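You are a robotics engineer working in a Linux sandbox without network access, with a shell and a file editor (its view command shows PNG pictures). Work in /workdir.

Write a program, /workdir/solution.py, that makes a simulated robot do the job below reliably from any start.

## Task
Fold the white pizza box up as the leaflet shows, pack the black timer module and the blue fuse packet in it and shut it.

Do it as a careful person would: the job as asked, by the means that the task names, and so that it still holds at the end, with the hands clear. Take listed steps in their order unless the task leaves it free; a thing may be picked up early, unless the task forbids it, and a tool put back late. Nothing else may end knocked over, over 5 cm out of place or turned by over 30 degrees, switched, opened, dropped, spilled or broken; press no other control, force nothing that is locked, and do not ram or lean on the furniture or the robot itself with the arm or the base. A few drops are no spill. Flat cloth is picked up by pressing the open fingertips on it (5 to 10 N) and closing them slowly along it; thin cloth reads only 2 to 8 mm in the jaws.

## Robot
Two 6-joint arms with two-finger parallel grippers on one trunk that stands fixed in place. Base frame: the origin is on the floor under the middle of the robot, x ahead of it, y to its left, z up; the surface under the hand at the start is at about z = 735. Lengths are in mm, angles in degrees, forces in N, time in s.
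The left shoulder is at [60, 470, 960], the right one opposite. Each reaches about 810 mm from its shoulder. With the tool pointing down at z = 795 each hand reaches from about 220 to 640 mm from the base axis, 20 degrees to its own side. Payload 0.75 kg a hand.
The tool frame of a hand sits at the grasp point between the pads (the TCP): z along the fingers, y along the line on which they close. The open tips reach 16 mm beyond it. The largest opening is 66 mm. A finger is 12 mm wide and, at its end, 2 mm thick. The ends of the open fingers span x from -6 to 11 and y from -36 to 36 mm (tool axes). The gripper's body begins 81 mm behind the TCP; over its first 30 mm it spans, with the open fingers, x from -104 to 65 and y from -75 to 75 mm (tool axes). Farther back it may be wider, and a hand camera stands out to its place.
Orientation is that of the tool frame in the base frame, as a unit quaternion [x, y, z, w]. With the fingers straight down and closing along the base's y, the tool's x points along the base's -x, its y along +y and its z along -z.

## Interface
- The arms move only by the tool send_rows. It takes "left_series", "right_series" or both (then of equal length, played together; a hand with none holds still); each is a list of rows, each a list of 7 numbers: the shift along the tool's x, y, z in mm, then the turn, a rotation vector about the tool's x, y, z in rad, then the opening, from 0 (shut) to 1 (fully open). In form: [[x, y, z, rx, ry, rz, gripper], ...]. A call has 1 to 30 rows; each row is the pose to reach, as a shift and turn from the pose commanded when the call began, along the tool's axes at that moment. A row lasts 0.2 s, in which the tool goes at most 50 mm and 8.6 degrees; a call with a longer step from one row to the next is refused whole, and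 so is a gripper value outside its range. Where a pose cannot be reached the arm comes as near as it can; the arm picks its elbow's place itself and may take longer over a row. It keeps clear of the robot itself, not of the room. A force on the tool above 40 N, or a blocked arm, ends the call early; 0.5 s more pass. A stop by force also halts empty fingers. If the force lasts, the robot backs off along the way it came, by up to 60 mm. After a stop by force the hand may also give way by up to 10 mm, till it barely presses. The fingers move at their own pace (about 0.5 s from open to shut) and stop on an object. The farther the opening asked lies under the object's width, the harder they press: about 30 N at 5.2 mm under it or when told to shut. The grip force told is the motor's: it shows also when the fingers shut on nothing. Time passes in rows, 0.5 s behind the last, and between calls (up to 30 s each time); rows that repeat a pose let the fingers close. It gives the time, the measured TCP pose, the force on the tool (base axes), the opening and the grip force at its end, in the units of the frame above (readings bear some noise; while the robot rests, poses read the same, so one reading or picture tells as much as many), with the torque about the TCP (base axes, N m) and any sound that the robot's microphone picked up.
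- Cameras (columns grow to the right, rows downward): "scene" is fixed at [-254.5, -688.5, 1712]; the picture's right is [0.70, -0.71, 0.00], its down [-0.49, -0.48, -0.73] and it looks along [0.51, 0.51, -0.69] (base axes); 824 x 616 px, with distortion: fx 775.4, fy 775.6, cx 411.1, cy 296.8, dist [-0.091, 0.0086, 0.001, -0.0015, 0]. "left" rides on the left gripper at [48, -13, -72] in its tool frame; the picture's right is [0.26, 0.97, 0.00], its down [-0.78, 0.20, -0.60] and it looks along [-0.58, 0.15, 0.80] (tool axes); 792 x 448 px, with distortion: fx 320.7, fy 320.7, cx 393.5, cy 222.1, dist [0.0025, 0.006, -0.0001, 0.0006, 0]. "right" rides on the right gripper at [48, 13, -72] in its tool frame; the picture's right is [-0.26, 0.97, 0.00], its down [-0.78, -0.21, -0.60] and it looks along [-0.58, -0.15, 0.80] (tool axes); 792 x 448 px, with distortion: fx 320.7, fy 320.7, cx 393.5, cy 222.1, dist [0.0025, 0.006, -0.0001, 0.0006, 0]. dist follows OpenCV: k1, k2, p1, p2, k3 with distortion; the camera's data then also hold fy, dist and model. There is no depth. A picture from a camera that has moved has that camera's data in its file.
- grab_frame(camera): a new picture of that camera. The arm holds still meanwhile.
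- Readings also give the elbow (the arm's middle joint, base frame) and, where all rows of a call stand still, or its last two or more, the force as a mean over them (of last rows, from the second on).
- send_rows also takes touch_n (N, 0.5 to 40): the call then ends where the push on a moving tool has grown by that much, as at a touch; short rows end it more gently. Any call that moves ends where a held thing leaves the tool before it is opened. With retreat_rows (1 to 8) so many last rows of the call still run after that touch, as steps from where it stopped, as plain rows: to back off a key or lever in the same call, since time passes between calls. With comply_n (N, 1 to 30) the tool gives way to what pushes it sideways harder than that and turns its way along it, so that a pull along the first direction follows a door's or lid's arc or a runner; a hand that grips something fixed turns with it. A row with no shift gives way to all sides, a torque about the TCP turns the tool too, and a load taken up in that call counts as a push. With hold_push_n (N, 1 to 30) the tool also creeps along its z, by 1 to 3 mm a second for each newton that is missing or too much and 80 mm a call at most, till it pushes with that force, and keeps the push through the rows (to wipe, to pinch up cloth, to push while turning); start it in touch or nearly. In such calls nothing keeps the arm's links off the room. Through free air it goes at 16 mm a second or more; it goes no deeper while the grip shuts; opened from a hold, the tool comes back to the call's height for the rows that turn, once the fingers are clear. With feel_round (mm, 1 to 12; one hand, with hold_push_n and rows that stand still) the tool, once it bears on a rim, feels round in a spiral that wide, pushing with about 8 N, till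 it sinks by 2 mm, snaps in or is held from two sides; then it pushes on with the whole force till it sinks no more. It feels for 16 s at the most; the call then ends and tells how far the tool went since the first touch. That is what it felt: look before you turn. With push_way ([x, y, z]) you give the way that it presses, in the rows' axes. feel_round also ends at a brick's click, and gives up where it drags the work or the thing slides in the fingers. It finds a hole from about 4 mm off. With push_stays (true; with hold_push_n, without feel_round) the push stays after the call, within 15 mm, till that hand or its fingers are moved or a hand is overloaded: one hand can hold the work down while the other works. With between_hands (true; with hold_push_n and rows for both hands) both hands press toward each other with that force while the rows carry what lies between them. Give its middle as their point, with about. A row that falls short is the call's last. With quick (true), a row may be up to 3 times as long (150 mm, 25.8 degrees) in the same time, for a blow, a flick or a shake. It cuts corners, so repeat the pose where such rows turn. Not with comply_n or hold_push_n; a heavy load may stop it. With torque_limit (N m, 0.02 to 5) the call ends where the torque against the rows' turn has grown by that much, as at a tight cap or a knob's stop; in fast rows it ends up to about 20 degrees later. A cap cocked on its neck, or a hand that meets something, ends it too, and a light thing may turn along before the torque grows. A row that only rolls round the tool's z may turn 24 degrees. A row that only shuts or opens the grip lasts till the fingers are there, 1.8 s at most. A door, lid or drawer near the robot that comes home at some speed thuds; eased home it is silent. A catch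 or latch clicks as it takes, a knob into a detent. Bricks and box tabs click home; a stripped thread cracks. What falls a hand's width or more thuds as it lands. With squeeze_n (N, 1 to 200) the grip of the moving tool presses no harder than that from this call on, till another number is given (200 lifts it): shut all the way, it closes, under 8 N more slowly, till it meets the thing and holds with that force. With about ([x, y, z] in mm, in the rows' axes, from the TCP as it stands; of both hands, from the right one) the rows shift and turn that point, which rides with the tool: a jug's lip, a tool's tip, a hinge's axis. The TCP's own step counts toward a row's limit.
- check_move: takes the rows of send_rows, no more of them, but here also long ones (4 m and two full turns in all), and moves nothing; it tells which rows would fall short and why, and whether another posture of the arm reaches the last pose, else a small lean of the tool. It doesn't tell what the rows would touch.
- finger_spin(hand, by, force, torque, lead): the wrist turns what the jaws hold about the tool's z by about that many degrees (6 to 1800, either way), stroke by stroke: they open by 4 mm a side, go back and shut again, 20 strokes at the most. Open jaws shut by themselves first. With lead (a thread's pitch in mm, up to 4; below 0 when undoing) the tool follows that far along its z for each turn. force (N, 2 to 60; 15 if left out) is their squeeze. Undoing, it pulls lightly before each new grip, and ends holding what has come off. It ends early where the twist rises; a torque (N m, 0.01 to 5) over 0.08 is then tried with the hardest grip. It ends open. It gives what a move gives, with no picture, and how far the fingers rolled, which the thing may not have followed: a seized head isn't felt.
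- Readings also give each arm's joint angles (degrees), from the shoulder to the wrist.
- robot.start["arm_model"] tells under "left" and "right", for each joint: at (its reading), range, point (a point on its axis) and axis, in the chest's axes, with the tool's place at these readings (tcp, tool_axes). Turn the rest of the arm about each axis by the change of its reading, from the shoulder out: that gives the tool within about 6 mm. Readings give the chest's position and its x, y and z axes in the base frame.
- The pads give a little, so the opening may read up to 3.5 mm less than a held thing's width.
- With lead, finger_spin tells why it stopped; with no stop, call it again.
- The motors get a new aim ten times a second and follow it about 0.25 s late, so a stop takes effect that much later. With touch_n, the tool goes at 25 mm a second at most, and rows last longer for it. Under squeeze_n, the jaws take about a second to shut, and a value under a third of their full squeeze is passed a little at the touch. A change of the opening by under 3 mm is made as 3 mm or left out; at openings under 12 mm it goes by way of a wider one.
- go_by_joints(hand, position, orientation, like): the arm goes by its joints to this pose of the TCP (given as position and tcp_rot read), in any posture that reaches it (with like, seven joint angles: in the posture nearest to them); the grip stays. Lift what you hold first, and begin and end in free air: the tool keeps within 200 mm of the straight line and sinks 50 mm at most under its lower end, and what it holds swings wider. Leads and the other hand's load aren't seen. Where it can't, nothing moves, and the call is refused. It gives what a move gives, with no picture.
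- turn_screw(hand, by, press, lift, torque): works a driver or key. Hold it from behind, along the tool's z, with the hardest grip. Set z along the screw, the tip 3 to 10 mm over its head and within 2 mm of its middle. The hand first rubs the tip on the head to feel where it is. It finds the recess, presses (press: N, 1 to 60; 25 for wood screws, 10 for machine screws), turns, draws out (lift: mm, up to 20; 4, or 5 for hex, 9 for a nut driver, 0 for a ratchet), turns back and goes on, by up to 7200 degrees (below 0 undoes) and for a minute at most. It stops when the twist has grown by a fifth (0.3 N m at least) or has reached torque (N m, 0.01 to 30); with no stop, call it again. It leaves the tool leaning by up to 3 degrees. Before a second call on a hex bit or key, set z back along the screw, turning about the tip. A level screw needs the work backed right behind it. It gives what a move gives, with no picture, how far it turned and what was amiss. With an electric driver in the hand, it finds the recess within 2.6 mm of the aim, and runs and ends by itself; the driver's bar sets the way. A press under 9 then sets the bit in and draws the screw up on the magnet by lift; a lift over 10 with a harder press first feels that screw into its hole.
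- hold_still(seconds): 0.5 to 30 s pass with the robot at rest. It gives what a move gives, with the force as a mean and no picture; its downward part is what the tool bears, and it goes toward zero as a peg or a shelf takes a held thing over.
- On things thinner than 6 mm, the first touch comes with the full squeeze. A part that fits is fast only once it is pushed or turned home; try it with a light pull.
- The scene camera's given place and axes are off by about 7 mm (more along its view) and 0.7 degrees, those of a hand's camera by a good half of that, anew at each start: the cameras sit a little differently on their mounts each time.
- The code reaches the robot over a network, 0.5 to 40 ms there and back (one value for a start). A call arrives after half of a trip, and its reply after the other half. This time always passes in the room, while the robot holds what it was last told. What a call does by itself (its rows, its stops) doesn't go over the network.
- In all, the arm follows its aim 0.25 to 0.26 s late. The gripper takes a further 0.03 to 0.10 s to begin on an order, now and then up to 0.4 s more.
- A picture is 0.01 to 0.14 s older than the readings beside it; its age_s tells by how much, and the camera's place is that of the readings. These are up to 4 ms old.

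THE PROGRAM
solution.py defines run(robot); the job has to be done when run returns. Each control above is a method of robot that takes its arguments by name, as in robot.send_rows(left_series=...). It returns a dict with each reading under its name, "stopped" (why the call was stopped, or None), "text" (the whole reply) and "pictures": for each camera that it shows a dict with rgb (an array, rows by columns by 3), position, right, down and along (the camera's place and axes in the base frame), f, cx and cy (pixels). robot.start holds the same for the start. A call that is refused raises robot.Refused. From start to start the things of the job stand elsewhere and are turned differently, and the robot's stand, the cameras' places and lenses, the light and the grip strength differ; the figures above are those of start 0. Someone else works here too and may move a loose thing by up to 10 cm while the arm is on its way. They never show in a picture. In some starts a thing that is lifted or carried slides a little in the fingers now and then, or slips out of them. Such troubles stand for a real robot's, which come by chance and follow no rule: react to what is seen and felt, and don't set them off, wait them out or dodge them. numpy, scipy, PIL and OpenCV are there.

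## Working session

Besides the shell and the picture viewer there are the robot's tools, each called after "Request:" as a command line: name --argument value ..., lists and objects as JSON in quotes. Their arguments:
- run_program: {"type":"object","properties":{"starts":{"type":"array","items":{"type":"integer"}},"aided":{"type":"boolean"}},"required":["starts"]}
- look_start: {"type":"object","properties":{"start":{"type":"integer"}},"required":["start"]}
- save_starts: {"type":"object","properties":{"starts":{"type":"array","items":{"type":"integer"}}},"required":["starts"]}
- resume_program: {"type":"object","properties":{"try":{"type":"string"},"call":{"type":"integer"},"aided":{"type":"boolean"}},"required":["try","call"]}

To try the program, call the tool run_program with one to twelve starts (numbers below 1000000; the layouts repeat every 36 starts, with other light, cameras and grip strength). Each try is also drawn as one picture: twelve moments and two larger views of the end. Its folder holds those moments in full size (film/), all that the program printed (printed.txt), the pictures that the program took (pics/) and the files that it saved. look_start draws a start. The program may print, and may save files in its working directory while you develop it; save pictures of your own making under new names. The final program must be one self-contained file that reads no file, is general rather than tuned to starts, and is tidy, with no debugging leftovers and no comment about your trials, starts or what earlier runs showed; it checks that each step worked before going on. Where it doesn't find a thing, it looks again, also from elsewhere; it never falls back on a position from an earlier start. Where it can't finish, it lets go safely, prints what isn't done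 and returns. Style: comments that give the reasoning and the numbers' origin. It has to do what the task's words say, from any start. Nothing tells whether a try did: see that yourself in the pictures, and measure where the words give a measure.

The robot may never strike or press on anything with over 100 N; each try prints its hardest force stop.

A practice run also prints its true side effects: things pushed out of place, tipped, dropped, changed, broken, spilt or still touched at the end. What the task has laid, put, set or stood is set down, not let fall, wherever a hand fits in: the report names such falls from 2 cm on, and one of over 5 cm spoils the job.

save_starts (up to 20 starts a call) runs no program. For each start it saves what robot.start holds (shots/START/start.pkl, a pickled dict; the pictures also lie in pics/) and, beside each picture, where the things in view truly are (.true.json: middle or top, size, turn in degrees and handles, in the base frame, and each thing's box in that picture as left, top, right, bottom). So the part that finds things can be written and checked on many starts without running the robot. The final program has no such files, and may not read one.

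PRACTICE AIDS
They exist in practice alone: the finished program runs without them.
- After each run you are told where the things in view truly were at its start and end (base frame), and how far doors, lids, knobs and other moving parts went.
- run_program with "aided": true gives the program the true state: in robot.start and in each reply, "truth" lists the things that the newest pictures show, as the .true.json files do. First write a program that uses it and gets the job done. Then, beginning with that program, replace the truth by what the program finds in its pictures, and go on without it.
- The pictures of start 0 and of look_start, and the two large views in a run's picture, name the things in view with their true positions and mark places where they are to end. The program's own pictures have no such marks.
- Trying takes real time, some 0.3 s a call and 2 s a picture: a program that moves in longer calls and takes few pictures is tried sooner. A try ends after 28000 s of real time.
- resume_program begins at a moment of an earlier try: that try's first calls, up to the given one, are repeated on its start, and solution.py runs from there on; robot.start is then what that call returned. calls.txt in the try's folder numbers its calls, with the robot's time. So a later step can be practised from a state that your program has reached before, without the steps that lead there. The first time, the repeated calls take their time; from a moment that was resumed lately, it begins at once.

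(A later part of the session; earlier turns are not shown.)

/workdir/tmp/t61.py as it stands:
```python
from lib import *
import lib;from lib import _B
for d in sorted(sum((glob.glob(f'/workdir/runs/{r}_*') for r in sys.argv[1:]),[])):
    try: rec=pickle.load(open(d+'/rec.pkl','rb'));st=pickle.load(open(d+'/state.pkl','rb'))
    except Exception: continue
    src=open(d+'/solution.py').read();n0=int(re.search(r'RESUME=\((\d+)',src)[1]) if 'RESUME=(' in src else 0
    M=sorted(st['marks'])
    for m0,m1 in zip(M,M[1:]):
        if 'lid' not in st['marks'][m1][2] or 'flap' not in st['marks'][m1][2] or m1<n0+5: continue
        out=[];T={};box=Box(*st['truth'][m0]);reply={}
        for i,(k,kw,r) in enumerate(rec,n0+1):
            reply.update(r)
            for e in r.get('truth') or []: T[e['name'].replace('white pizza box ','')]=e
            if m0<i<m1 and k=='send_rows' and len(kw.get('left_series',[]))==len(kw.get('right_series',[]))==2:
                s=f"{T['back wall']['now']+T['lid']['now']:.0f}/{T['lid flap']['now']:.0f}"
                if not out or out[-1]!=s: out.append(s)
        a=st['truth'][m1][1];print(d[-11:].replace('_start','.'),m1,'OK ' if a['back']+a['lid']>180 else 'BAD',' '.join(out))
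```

```bash
cd /workdir && ./sum.py 056 2>&1 | head -120
```

```text
== start37 @457,61,-22 S>420,38,-45(miss 22/93) S>392,20,-58(miss 12/56) S>384,14,-84(miss 17/80) S>385,16,-98 liftsi-[17r]=13 liftsi+[20l]=14 foldsi-[9l]=85 foldsi+[10r]=83(s85,83) fe+[3r]=85 fe-[7l]=84 be-[5l]=88 be+[9r]=89 tipfr[6r]=18(s84,83) D>401,78,-130 <click, click> rollfr[0l]=89/84/95#257 D>380,121,-160 D>380,123,171 tipfl[11l]=18 foldfl[4r]=54 tipwi-[4l]=17 D>381,120,-170 tipwi+[13l]=18 foldwi+[7r]=101 D>396,100,149 foldwi-[11r]=97 D>462,79,100 D>422,38,30 D>361,-20,-0 raisba[11l]=46/0/54/97/101#448 pack[11r]=#474 !!the fuse packet is no longer where it was!! pack[4r]=#488 D>341,-36,-11 pack[9r]=#528 shutli[17l]=89/95/85/96/100#557 @344,-33,-11 | stage 8 done, robot 1277 s, real 1747 s
== start38 @460,41,9 S>458,33,-16(miss 22/76) S>416,36,-36(miss 19/84) S>391,36,-65(miss 17/92) S>386,14,-95(miss 16/90) liftsi-[17r]=13 liftsi+[20l]=14 foldsi-[10l]=85 foldsi+[9r]=82(s85,82) fe+[5r]=85 fe-[5l]=84 be-[6l]=88 be+[8r]=87 tipfr[4r]=14(s85,82) D>380,20,-50 tipfr[14l]=22(s83,82) <click, click> rollfr[-1r]=89/80/99#330 D>380,-0,10 D>420,-41,30 tipfl[10r]=18 foldfl[8l]=53 D>340,-39,-30 tipwi-[16r]=18 tipwi+[4r]=11 D>441,-18,50 D>461,-38,80 foldwi+[17l]=100 foldwi-[4r]=97 be-[11r]=88 D>401,-44,30 raisba[4l]=37/6/53/97/100#522 pack[13r]=#550 pack[3r]=#578 shutli[8l]=87/96/84/96/98(moved 16)#610 @398,-45,24 | stage 8 done, robot 1331 s, real 1797 s
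== start39 @380,11,-6 S>387,11,-35(miss 18/87) S>388,15,-64(miss 18/89) S>386,13,-94(miss 18/90) liftsi-[17r]=14 liftsi+[20l]=14 foldsi-[9l]=84 foldsi+[8r]=81(s84,81) fe+[5r]=84 fe-[3l]=85 be-[7l]=88 be+[7r]=88 tipfr[3r]=14(s85,81) tipfr[8l]=26(s79,81) D>422,-2,-60 !!row 10 (right hand): 40 N !! rollfr[-1r]=52/26/22(moved 25)#302 D>400,-19,-40 <click, click> rollfr[4r]=89/81/98#342 D>401,-82,20 tipfl[14r]=18 foldfl[5l]=52 D>360,-60,-20 tipwi-[13r]=18 tipwi+[5r]=11 D>464,-17,80 D>422,196,179 foldwi+[9r]=100 D>420,140,140 foldwi-[12r]=102 be-[3l]=89 D>462,98,90 D>423,40,40 D>363,-19,10 D>340,-41,-0 raisba[7l]=38/7/52/102/100#580 pack[15r]=#610 pack[8r]=#638 shutli[17l]=87/96/84/101/100#669 @342,-40,-1 | stage 8 done, robot 1488 s, real 1971 s
== start41 @386,-3,-2 S>388,10,-35(miss 18/97) S>387,15,-65(miss 14/89) S>385,12,-95(miss 15/87) liftsi-[17r]=13 liftsi+[20l]=14 foldsi-[10l]=84 foldsi+[9r]=82(s84,82) fe+[5r]=84 fe-[5l]=85 be-[6l]=88 be+[8r]=88 tipfr[4r]=20(s84,82) D>380,20,-40 <click, click> rollfr[1r]=89/84/95#251 D>381,-83,10 tipfl[9r]=19 foldfl[7l]=49 D>362,-80,-10 tipwi-[11r]=17 tipwi+[6r]=12 D>479,-39,50 foldwi+[12l]=98 foldwi-[4r]=92 D>400,-41,31 raisba[4l]=44/5/49/92/98#401 pack[13r]=#428 nofind nofind pack[3r]=#463 shutli[7l]=87/95/84/92/97#493 @401,-36,29 | stage 8 done, robot 1138 s, real 1589 s
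== start42 @421,76,-34 S>391,79,-48(miss 12/57) S>386,80,-59 S>367,61,-69 S>363,20,-88 liftsi-[17r]=14 liftsi+[17l]=14 foldsi-[10l]=85 foldsi+[7r]=83(s85,83) fe+[10r]=85 fe-[4l]=85 be-[11l]=89 be+[6r]=87 tipfr[4l]=18(s85,82) D>359,21,-110 D>380,61,-130 <click, click> rollfr[0l]=89/92/87#258 D>383,103,-160 D>381,101,170 tipfl[12l]=18 foldfl[7r]=50 tipwi-[6l]=18 D>341,138,-150 tipwi+[20l]=18 foldwi+[6r]=99 D>340,100,170 D>363,81,160 foldwi-[10r]=100 D>461,57,110 D>462,57,50 D>385,-19,10 D>362,-40,-0 raisba[9l]=46/0/51/100/98#485 {#485 [-0.6 -0.6 0.1] to-9 in+9 ba-7 li+10 271/321 3.3s BAD} pack[13r]=#517 pack[6r]=#546 shutli[18l]=87/96/84/99/97#579 @366,-38,-1 | stage 8 done, robot 1321 s, real 1780 s
== start45 @458,40,-18 S>451,38,-43(miss 21/81) S>413,0,-66(miss 17/92) S>385,-20,-80 liftsi-[17r]=14 liftsi+[14l]=14 foldsi-[11l]=81 foldsi+[6r]=85(s81,85) fe+[6r]=85 fe-[3l]=85 be-[10l]=89 be+[4r]=88 tipfr[8l]=19(s80,85) D>381,-1,-50 <click, click> rollfr[1r]=89/86/93#248 D>380,-21,10 D>423,-60,30 tipfl[14r]=16 foldfl[6l]=55 D>360,-78,-10 tipwi-[12r]=18 tipwi+[6r]=12 D>499,-57,60 foldwi+[14l]=96 foldwi-[7r]=97 D>360,-40,-0 raisba[10l]=40/6/55/97/96#415 pack[13r]=#446 pack[7r]=#475 {#475 LOST} !!the box was not seen!! @361,-39,-0 shutli[18l]=87/96/84/96/94#511 @364,-37,0 | stage 8 done, robot 1189 s, real 1652 s
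== start51 @441,30,-2 S>398,16,-26(miss 21/93) S>392,16,-54(miss 19/88) S>383,12,-84(miss 17/90) S>385,17,-99 liftsi-[18r]=14 liftsi+[19l]=14 foldsi-[9l]=84 foldsi+[10r]=83(s84,83) fe+[3r]=85 fe-[7l]=85 be-[4l]=87 be+[9r]=88 tipfr[6r]=17(s84,83) D>402,80,-129 <click, click> rollfr[0l]=89/84/95#259 D>381,124,171 tipfl[11l]=18 foldfl[5r]=52 tipwi-[5l]=17 D>381,121,-170 tipwi+[13l]=18 foldwi+[7r]=102 D>362,77,161 foldwi-[10r]=103 D>338,82,170 raisba[9r]=43/0/52/102/102#416 D>381,2,140 pack[9r]=#460 pack[8r]=#489 D>360,43,160 shutli[14r]=87/94/85/101/101#533 @358,43,162 | stage 8 done, robot 1168 s, real 1626 s
== start53 @476,27,-2 S>475,11,-32(miss 26/96) S>466,18,-47(miss 10/48) S>446,-20,-68 liftsi-[5r]=13 liftsi+[13l]=14 foldsi-[7l]=84 foldsi+[3r]=84(s84,84) fe+[4r]=85 D>441,-41,-30 fe-[9r]=84 be-[13l]=88 D>440,58,-120 be+[6r]=90 tipfr[6r]=17(s84,83) D>439,-20,-60 <click, click> rollfr[-2r]=89/83/96#271 D>459,121,-160 D>462,121,160 tipfl[15l]=19 foldfl[5r]=53 D>459,81,-120 D>443,-60,-50 tipwi-[11r]=18 D>436,43,-110 D>442,80,-130 tipwi+[11l]=17 D>460,101,-170 D>461,101,150 D>521,41,120 D>540,18,110 foldwi+[9l]=93 foldwi-[9r]=99 D>462,20,151 D>439,0,160 be-[-10r]=86 D>482,1,130 D>499,-20,110 D>520,-39,70 D>442,-18,20 raisba[5l]=45/0/53/99/93#587 !!the timer module is no longer where it was!! pack[5r]=#602 pack[4r]=#631 D>440,-57,-40 pack[6r]=#672 D>441,-25,-10 shutli[11l]=87/96/84/98/92#719 @444,-24,-10 | stage 8 done, robot 1663 s, real 2176 s
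== start64 @391,118,168 S>410,129,-164(miss 17/81) S>389,129,-144(miss 17/68) liftsi+[11l]=10 S>383,124,-141 liftsi-[5r]=14 S>386,104,-141 foldsi+[-1r]=82(s14,82) foldsi-[5l]=84 fe-[12l]=84 D>418,118,-160 fe+[10l]=85 D>401,97,-150 be+[9r]=89 D>380,121,-140 D>362,140,-130 D>359,160,-91 be-[-1l]=89 D>361,160,-80 D>379,119,-50 tipfr[8l]=19(s83,82) D>380,21,-40 <click, click> rollfr[1r]=89/81/98#350 D>379,-81,10 tipfl[9r]=19 foldfl[7l]=49 tipwi+[6r]=18 D>363,-81,-0 tipwi-[9r]=18 D>422,-40,30 D>480,-42,60 foldwi-[8r]=99 foldwi+[9l]=96 D>359,-42,20 D>340,-58,10 D>320,-80,0 raisba[10l]=44/0/49/99/96#546 pack[20r]=#573 pack[15r]=#602 shutli[15l]=87/96/84/98/95#637 @323,-77,0 | stage 8 done, robot 1421 s, real 1838 s
== start66 @443,-3,37 S>465,-5,62(miss 20/83) S>459,24,79 liftsi-[7l]=3 liftsi-[5l]=15 liftsi+[13r]=14 foldsi-[3r]=82 foldsi+[8l]=84(s81,84) D>460,82,120 fe+[18l]=84 D>461,79,60 D>422,38,40 fe-[16r]=85 be-[5l]=88 be+[5l]=87 D>379,59,-10 tipfr[10l]=18(s82,85) D>380,59,-130 <click, click> rollfr[0l]=89/86/93#308 D>403,120,-160 D>378,140,-170 D>378,140,171 tipfl[11l]=18 D>383,140,-170 foldfl[7r]=49 D>462,199,100 tipwi-[9l]=18 D>376,181,-170 tipwi+[16l]=18 foldwi+[8r]=92 D>400,120,150 foldwi-[10r]=97 D>460,60,100 D>463,60,51 D>385,-17,11 D>361,-39,-0 raisba[10l]=46/0/49/97/92#547 {#547 [-0.3 -0.4 0.1] to-3 in+3 ba-5 li+7 fl-3 289/321 3.6s BAD} pack[13r]=#578 pack[6r]=#608 shutli[18l]=87/96/84/96/91#640 @365,-36,-1 | stage 8 done, robot 1384 s, real 1871 s
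== start70 @448,37,-2 S>452,41,-34(miss 20/95) S>431,20,-55(miss 17/75) S>407,0,-69 liftsi-[8r]=14 liftsi+[13l]=14 foldsi-[8l]=83 foldsi+[7r]=84(s83,84) fe+[8r]=86 D>401,17,-11 fe-[8r]=84 be-[19l]=88 D>402,19,-110 be+[12r]=88 tipfr[7r]=19(s83,85) D>420,41,-120 <click, click> rollfr[-1l]=89/87/92#273 D>422,121,-160 D>421,125,161 tipfl[16l]=17 foldfl[6r]=53 D>420,99,-120 D>401,-41,-50 tipwi-[12r]=18 D>400,141,-150 tipwi+[14l]=19 foldwi+[3r]=96 D>420,102,150 foldwi-[9r]=99 D>461,61,90 D>423,-20,40 D>404,-41,30 raisba[5l]=46/0/53/99/96#497 pack[13r]=#521 pack[3r]=#552 !!the flap did not go in!! shutli[7l]=45/32/53/99/95(moved 224)#573 {#573 LOST} !!the box was not seen!! @489,-108,108 {#576 LOST} !!the box was not seen!! @489,-108,108 {#579 LOST} !!the box was not seen!! @488,-108,108 {#582 LOST} !!the box was not seen!! @489,-108,108 {#585 LOST} !!the box was not seen!! END <run_path>.Trouble: the box was not found again | stage 7 done, robot 1293 s, real 1701 s
== start71 @452,6,4 S>432,13,-26(miss 17/92) S>400,13,-45(miss 25/79) S>389,16,-58(miss 10/44) S>365,-5,-85(miss 15/86) liftsi-[19r]=14 liftsi+[16l]=14 foldsi-[10l]=82 foldsi+[6r]=84(s82,84) fe+[8r]=85 fe-[5l]=83 be-[11l]=88 be+[6r]=87 tipfr[5l]=19(s82,84) D>360,1,-70 D>381,19,-40 <click, click> rollfr[1r]=89/81/98#273 D>402,-20,10 D>442,-60,30 tipfl[12r]=17 foldfl[7l]=53 D>361,-77,-10 tipwi-[12r]=17 tipwi+[6r]=12 D>463,-60,40 D>497,-57,60 foldwi+[14l]=99 foldwi-[5r]=94 D>360,-40,0 raisba[7l]=36/4/53/94/99#454 pack[13r]=#481 pack[6r]=#510 shutli[18l]=87/96/84/94/98#539 @364,-36,0 | stage 8 done, robot 1182 s, real 1618 s
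```

```bash
cd /workdir && ./py tmp/t61.py 056 2>&1 | head -80; wc -l src/*.py
```

```text
056.37 557 OK  152/44 150/44 149/49 151/58 154/62 156/72 156/88 155/103 159/107 164/104 167/98
056.38 610 OK  153/44 152/44 149/44 149/54 152/56 153/56 156/59 158/68 159/79 156/95 155/113 154/115 153/111 159/103 165/99 169/96
056.39 669 OK  151/44 149/44 146/44 145/48 147/59 148/60 150/62 154/62 156/71 156/85 154/102 157/107 160/106 163/101 169/93
056.41 493 OK  152/39 152/40 153/52 156/53 157/54 158/64 159/79 156/100 156/107 158/109 159/109 161/109 165/105 169/97
056.42 579 OK  152/42 151/42 148/42 146/42 148/51 148/52 151/56 154/59 156/70 156/82 154/104 153/106 153/104 157/103 162/100 167/94
056.45 511 OK  152/44 149/44 147/44 146/44 148/56 150/62 153/65 155/73 156/88 153/104 153/107 152/107 154/112 154/110 156/108 164/101 167/94
056.51 533 OK  153/41 152/41 154/53 156/58 157/70 158/84 158/96 157/107 159/112 159/111 162/110 163/103 167/102
056.53 719 OK  153/43 156/43 152/43 151/43 150/48 149/50 151/56 156/58 156/59 158/65 157/66 160/74 157/99 158/103 162/104 166/100 168/99
056.64 637 OK  152/39 151/39 146/42 146/44 150/48 151/57 154/57 155/58 156/63 157/74 157/93 158/108 159/105 159/103 162/103 165/98
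056.66 640 OK  153/39 152/39 147/39 146/39 149/52 151/55 152/55 154/57 154/58 157/64 156/80 154/101 156/108 161/106 166/100
056.70 573 BAD 133/44 147/44 148/44 155/44 156/44 158/44 157/50
056.70 576 BAD 
056.70 579 BAD 
056.70 582 BAD 
056.70 585 BAD 
056.71 539 OK  152/44 151/44 149/44 148/44 148/53 151/60 153/62 155/72 156/87 154/99 157/103 161/102 165/99
    82 src/a_math.py
   383 src/b_arm.py
   139 src/c_box.py
   275 src/d_vision.py
   349 src/e_room.py
   147 src/f_plan.py
   702 src/g_steps.py
   118 src/j_job.py
   129 src/z_debug.py
  2324 total
```

```bash
cd /workdir && cat src/g_steps.py | sed -n 1,330p
```

```text
# ---------------------------------------------------------------- the steps
# A crease that was folded to some angle and held there for about 10 s springs back to
# 0.68 times that angle less 12 degrees. All folds overshoot by that rule.
SKEWS = {(sign, skew): abs(skew) / 5 for sign in (1, -1) for skew in (0, -15, 15, -30, 30)}
PINCHES = {(s, sign, lean): abs(lean) / 6 for s, sign, lean in product((1, -1), (1, -1), (0, 15, -15, 30, -30))}
NOTHING = np.zeros((0, 4))
RAISED = 7.    # degrees at which a fingertip fits under a panel's free edge


def scoop(edge, d, slope, tilt, sign, skew, under):
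    """The outer finger of the open hand on the lower corner of a free edge that points along d,
    its tip `under` mm past that corner but 2 mm off the table."""
    down = -d * sind(tilt + 5) - Z * cosd(tilt + 5)
    corner = edge - (Z * cosd(slope) - d * sind(slope)) * CARD / 2
    depth = np.clip((corner[2] - TABLE - 2 - abs(skew) / 12) / -down[2], 0, under)
    return Pose(corner + down * depth, leaning(-d, tilt, sign * d) @ Ry(skew), finger(sign), OPEN)


def wall_pinch(box, v, s, sign, lean):
    """The shut fingers 19 mm down a side wall, leaning along it."""
    point, R = box.on('side+' if s > 0 else 'side-', 115 * s, v)
    n = R[:, 2]
    return Pose(point, frame(n * n[2] - Z, n * sign) @ Ry(lean * sign))


class Step:
    """One hand works on the card while the other holds the box down with a fingertip.

    A step tells whether it is `done`, which creases it changes and to what (`result`), the `ways`
    to do it, the working hand's `pose` at each stage, and the `spots` on which to hold.
    """
    push, ways, name, tried, tries = 14., SKEWS, '', (), 0

    def __str__(self):
        return f'{type(self).__name__.lower()} {self.name}'.strip()

    def bent(self, box, a):
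        return box.but({self.name: a})

    def moving_card(self, box):
        return np.vstack([self.bent(box, a).standing() for a in self.stages(box)])

    def work(self, box):
        return Strokes(self.ways, lambda *way: [self.pose(box, a, *way) for a in self.stages(box)], box.standing())

    def holds(self, box):
        return Strokes(fingertip_ways(self.spots), lambda spot, *way: [fingertip(box.at(*spot, CARD), *way)],
                       self.moving_card(box), presses=True)

    def team(self, box):
        box = box.but(place=(0, 0, 0))
        return Team(self.work(box), self.holds(box))

    def plan(self, eyes):
        """Score, hand, way and helping ways where the box lies now. Ways that were tried before count for less."""
        team = self.team(eyes.box)
        for strokes in (team.work, *team.helps):
            strokes.cost += [2 * self.tried.count(way) for way in strokes.ways]
        return team.choose(eyes.room, eyes.box.place)

    def perform(self, eyes, hand, way, helps):
        self.eyes, self.bot, self.way, self.helps = eyes, eyes.bot, way, helps
        self.tried += (way, *helps)
        self.arm = getattr(self.bot, hand)
        self.helper = self.bot.other(self.arm)
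        self.run()

    @property
    def box(self):
        return self.eyes.box

    def at(self, a, **details):
        return self.pose(self.box, a, *self.way, **details)

    def hold_pose(self):
        spot, *way = self.helps[0]
        return self.box.placed(fingertip(Box().at(*spot, CARD), *way))

    def engage(self, hover):
        """Bring both hands over the box, make sure that it is still there, and hold it down."""
        self.bot.travel({self.arm: hover, self.helper: self.hold_pose().slack(Z * 22)}, self.eyes.headroom())
        self.eyes.glance(self.helper, strict=True)
        hold = self.hold_pose()
        Path(self.helper).to(hold.slack(Z * 6), 2).to(hold.but(load=-Z * self.push), 4).play()
        self.eyes.glance(self.arm, self.loose())

    def loose(self):
        """The creases that holding the box down may change."""
        return ()

    def line_up(self, pose, rows=None):
        Path(self.arm).to(pose, rows).play()
        self.arm.settle()
        if self.arm.short() > 8:
            raise Trouble('something is in the way of the fingers')

    def leave(self, path):
        """Play the working hand's way out. The other lets go at its end, or first if it is in the way."""
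        late = Path(self.helper).wait(len(path) - 2).relax().by(Z * 60)
        if self.bot.keep_apart([path, late]):
            path.play(late)
        else:
            self.release()
            if not self.bot.keep_apart([path]):
                Path(self.helper).by(20 * Z - 70 * SIGN[self.helper.hand] * Y).play()
            path.play()

    def release(self):
        """The holding hand backs off along its fingers, or straight up if the other hand is in that way."""
        back, up = (Path(self.helper).relax().by(way) for way in (-70 * self.helper.goal.R[:, 2], 60 * Z))
        (back if self.bot.keep_apart([back]) else up).play()


class Lift(Step):
    """Give a side its first bend: hold it flat and lift the blank by the opposite edge.

    A flat edge leaves no gap for a finger, so that one is lifted by friction, pushing 7 N against it.
    """
    top = 48.

    def __init__(self, name, far):
        self.name, self.far, self.result = name, far, {name: 14.}
        _, (u, v), (s, _), _ = PANELS[name]
        self.spots = [(u + 19 * s, v + shift) for shift in (0, -12, 12)]

    def done(self, box):
        return box.angle[self.name] >= RAISED

    def stages(self, box):
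        return 0, self.top / 2, self.top

    def work(self, box):
        flat = bool(box.angle[self.far] < RAISED)
        self.ways = {(flat, sign, skew): cost for (sign, skew), cost in SKEWS.items() if not (flat and skew)}
        return super().work(box)

    def moving_card(self, box):
        hinge, d, _ = box.crease(self.name)
        card = hinge + (box.but({self.name: 0}).points() - hinge) @ rmat(np.cross(Z, d) * self.top).T
        return np.insert(card[card[:, 2] > TABLE + 8], 3, 3., axis=1)

    def pose(self, box, a, flat, sign, skew):
        hinge, (far_hinge, d, depth) = box.crease(self.name)[0], box.crease(self.far)
        # The lifted side gives way by about a fifth of the angle.
        r, slope = d * cosd(a) + Z * sind(a), 1.2 * a + box.angle[self.far]
        edge = hinge + r * norm(far_hinge - hinge) + (d * cosd(slope) + Z * sind(slope)) * depth
        if flat:
            return scoop(edge, d, slope, 8 + .3 * a, sign, 0, 0).but(load=.3 * Z - 7 * r)
        return scoop(edge, d, slope, 26, sign, skew, 12 + a / 6)

    def loose(self):
        return self.name, self.far

    def run(self):
        arm, flat, d = self.arm, self.way[0], self.box.crease(self.far)[1]
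        self.engage(self.at(0).slack(d * (6 if flat else 18) + Z * 40))
        start = self.at(0)
        self.line_up(start.slack(d * 5 + Z * 10 if flat else d * 16 + Z))
        if flat:
            Path(arm).to(start.but(d * 4, load=-1.5 * Z), 3).wait(1).to(start.but(load=start.load - Z), 4).play()
            for a in (.2, .6, 1.2):    # it slips unless the fingertip leaves the table slowly
                Path(arm).through([self.at(a)]).play()
        path = Path(arm) if flat else Path(arm).to(start, 3)
        path.through(map(self.at, (2, 3, 4.5, 6, 8, *steps(8, self.top, 2.5)))).play()
        path = Path(arm).through(self.at(a).but(load=self.at(a).load * np.interp(a, [15, 30], [0, .5]))
                                 for a in steps(self.top, 13, 5))
        self.leave(path.by(d * 22).by(Z * 30).wait(1))


class Fold(Step):
    """Get a finger under a raised panel and fold it over to `top`, from where it springs back."""

    def __init__(self, name, spots, top, least, rest):
        self.name, self.spots, self.top, self.least, self.result = name, spots, top, least, {name: rest}

    def done(self, box):
        return box.angle[self.name] >= self.least

    def stages(self, box):
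        return box.angle[self.name], 60, 90, (90 + self.top) / 2, self.top

    def pose(self, box, a, sign, skew):
        hinge, d, depth = box.crease(self.name)
        r, n = d * cosd(a) + Z * sind(a), Z * cosd(a) - d * sind(a)
        pose = scoop(hinge + r * depth, d, a, np.interp(a, [20, 90, 172], [26, 6, 28]), sign, skew, 11)
        # Past upright the fingertip itself bears on the panel's outer face.
        point = hinge + r * (depth - 11) - n * CARD / 2 if a > 85 else pose.point
        return pose.but(point=point, load=n * np.interp(a - box.angle[self.name], [0, 20, 160], [0, 2, 4]))

    def loose(self):
        return [NAMES[i] for i in family(NAMES.index(self.name))[:-1]]

    def run(self):
        d = self.box.crease(self.name)[1]
        self.engage(self.at(self.box.angle[self.name]).slack(d * 20 + Z * 30))
        start = self.box.angle[self.name]
        self.line_up(self.at(start).slack(d * 16 + Z))
        Path(self.arm).to(self.at(start), 3).through(map(self.at, steps(start, self.top, 7))).play()
        self.bot.hold(10)
        self.leave(Path(self.arm).through(self.at(a).slack() for a in steps(self.top, .6 * self.top - 8, 10)).by(Z * 55))


class Ear(Step):
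    """Pinch an ear from above and roll the wrist. Pushed from outside, it would only tilt its side wall."""
    push = 9.
    ways = {(sign, lean, direction): lean / 4 for sign in (1, -1) for lean in (0, 15, 28)
            for direction in range(0, 360 if lean else 1, 45)}

    def __init__(self, end, tag):
        self.end, self.name, self.side, self.s = end, f'{end} ear{tag}', 'side' + tag, int(tag + '1')
        # A front ear must stay short of square, or the inner wall lands on it. A back ear that stays
        # short hangs over the back wall and locks it.
        self.e, self.top, self.least = (-1, 146., 80) if end == 'front' else (1, 153., 85)
        self.result = {self.name: self.least + 6.}

    def done(self, box):
        return box.angle[self.name] >= self.least or box.angle[self.end] > 30

    def holds(self, box):
        far = (130, 180) if self.end == 'front' else (-100, -135) if box.angle['front'] < 30 else (-15, 175)
        self.spots = [(u, v) for v in far for u in (0, -50 * self.s)]
        return super().holds(box)

    def stages(self, box):
        return np.linspace(box.angle[self.name], self.top, 6)

    def pose(self, box, a, sign, lean, direction, width=0., wall=76.):
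        """The side wall leans out to `wall` meanwhile, which lifts the ear's corner off the floor."""
        side = np.interp(a - box.angle[self.name], [0, 40], [box.angle[self.side], wall if box.angle['front'] < 30 else 89])
        point, R = box.but({self.name: a, self.side: side}).on(self.name, 115 * self.s, 93 * self.e)
        z, n = box.R @ Rz(direction) @ X * np.tan(np.radians(lean)) - self.s * R[:, 0], R[:, 2]
        return Pose(point, frame(z - n * (n @ z), n * sign), TIP, width)

    def run(self):
        self.engage(self.at(self.box.angle[self.name], width=26).slack(Z * 35))
        start = self.box.angle[self.name]
        self.line_up(self.at(start, width=26), 4)
        self.arm.pinch(self.at(start), 200)
        Path(self.arm).through(map(self.at, steps(start, self.top, 7))).play()
        self.bot.hold(8)
        path = Path(self.arm).through(self.at(a, wall=wall) for a, wall in np.linspace((self.top, 76), (.58 * self.top, 84), 9))
        path.to(self.at(.58 * self.top, wall=92), 2).wait(2).to(self.at(.58 * self.top, wall=86), 1)
        self.leave(path.by(0, 3, width=20).by(Z * 55))


class Tip(Step):
    """Give a panel its first bend: hold it flat and tip the box up by one of its side walls."""
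    top = 42.

    def __init__(self, name, spot, along=25):
        self.name, self.spots, self.along, self.result = name, [spot], along, {name: 16.}
        self.ways = {way: cost for way, cost in PINCHES.items() if way[0] * spot[0] <= 0}

    def done(self, box):
        return box.angle[self.name] >= (12 if self.name == 'front' else 9)    # two fingers go under the front wall

    def stages(self, box):
        return np.linspace(0, self.top, 6)

    def turn(self, box, a):
        """The box tips about the crease or, for a wing, about the edge of the base 6 mm beyond it."""
        hinge, d, _ = box.crease(self.name)
        return hinge + 6 * box.U * (d @ box.U), rmat(np.cross(Z, d) * a)

    def moving_card(self, box):
        (hinge, T), card = self.turn(box, self.top), box.but({self.name: 0}).standing()
        return np.vstack([card, np.insert(hinge + (card[:, :3] - hinge) @ T.T, 3, 3., axis=1)])

    def pose(self, box, a, *way, width=0.):
        pinch, (hinge, T) = wall_pinch(box, self.along, *way), self.turn(box, a)
        return Pose(hinge + T @ (pinch.point - hinge), T @ pinch.R, TIP, width)

    def loose(self):
        return [NAMES[i] for i in family(NAMES.index(self.name))[:-1]]

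    def run(self):
        arm, back = self.arm, -self.at(0).R[:, 2]
        self.engage(self.at(0, width=30).slack(back * 35))
        self.line_up(self.at(0, width=30), 4)
        arm.pinch(self.at(0), 6)    # softly, so that the hand does not twist the wall
        Path(arm).through(self.at(a).but(load=2 * Z) for a in steps(0, self.top, 4)).play(laden=True)
        self.bot.hold(3)
        Path(arm).through(map(self.at, steps(self.top, .45 * self.top, 5))).play()
        self.release()    # held any longer, the panel would be bent flat again
        Path(arm).through(map(self.at, steps(.45 * self.top, 0, 5))).by(0, 3, width=28).by(back * 45).play(squeeze_n=200)


class Roll(Step):
    """Raise the front wall, curl the inner wall over the ears and push its tabs into the slots.

    The inner finger leads the inner wall; the outer one comes to back the front wall. The stage
    `a` is the sum of the three creases' angles.
    """
    push, name, result = 16., 'front', ROLLED
    spots = [(u, v) for v in (30, 38) for u in (0, 20, -20)]
    ways = {(u, *way): cost for u in (20, -20) for way, cost in SKEWS.items()}

    def done(self, box):
        return box.rolled

    def start(self, box):
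        return box.total(*ROLLED)

    def stages(self, box):
        return [max(a, self.start(box)) for a in (0, 60, 90, 120, 160, 190, 210, 230, 270)]

    def bent(self, box, a):
        front = min(box.angle['front'] + a - self.start(box), 90)
        top = min(box.angle['top'] + (a - front - box.angle['top'] - box.angle['inner']) * .6, 80)
        return box.but({'front': front, 'top': top, 'inner': a - front - top})

    def pose(self, box, a, u, sign, skew):
        V, start, bent = box.V, self.start(box), self.bent(box, a)
        point, R = bent.on('inner', u, -111.3 - np.interp(a, [190, 235], [31, 37]), -1)
        if a < 76:
            # The outer finger lies 10 mm lower than the inner one and has to stay off the table.
            point = bent.on('inner', u, -152.3, -1)[0]
            point += np.clip(point[2] - TABLE - 12.5, 0, 11) * (V * sind(14) - Z * cosd(14))
        tilt = np.interp(a, [90, 180, 200, 225, 250], [35, 20, 8, -2, -3])
        width = np.interp(a, [45, 90, 150, 180], [14, 66, 66, 46]) if a < 190 else (box.local(point)[1] + 64) / cosd(tilt)
        load = R[:, 2] * min(np.interp(a, [85, 100], [2.5, 6]), (a - start) / 10) + V * np.interp(a, [190, 250], [0, 6])
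        return Pose(point, leaning(V, tilt, sign * V) @ Ry(skew), finger(sign, width + 3 * (a < 150)), width, load)

    def ridge(self, box, u, tilt, sign, skew):
        """The shut fingers on an end of the wall's top, leaning in along it."""
        way = -np.sign(u) * box.U
        return Pose(box.at(u, -55.5, 49), leaning(way, tilt, sign * way) @ Ry(skew))
```

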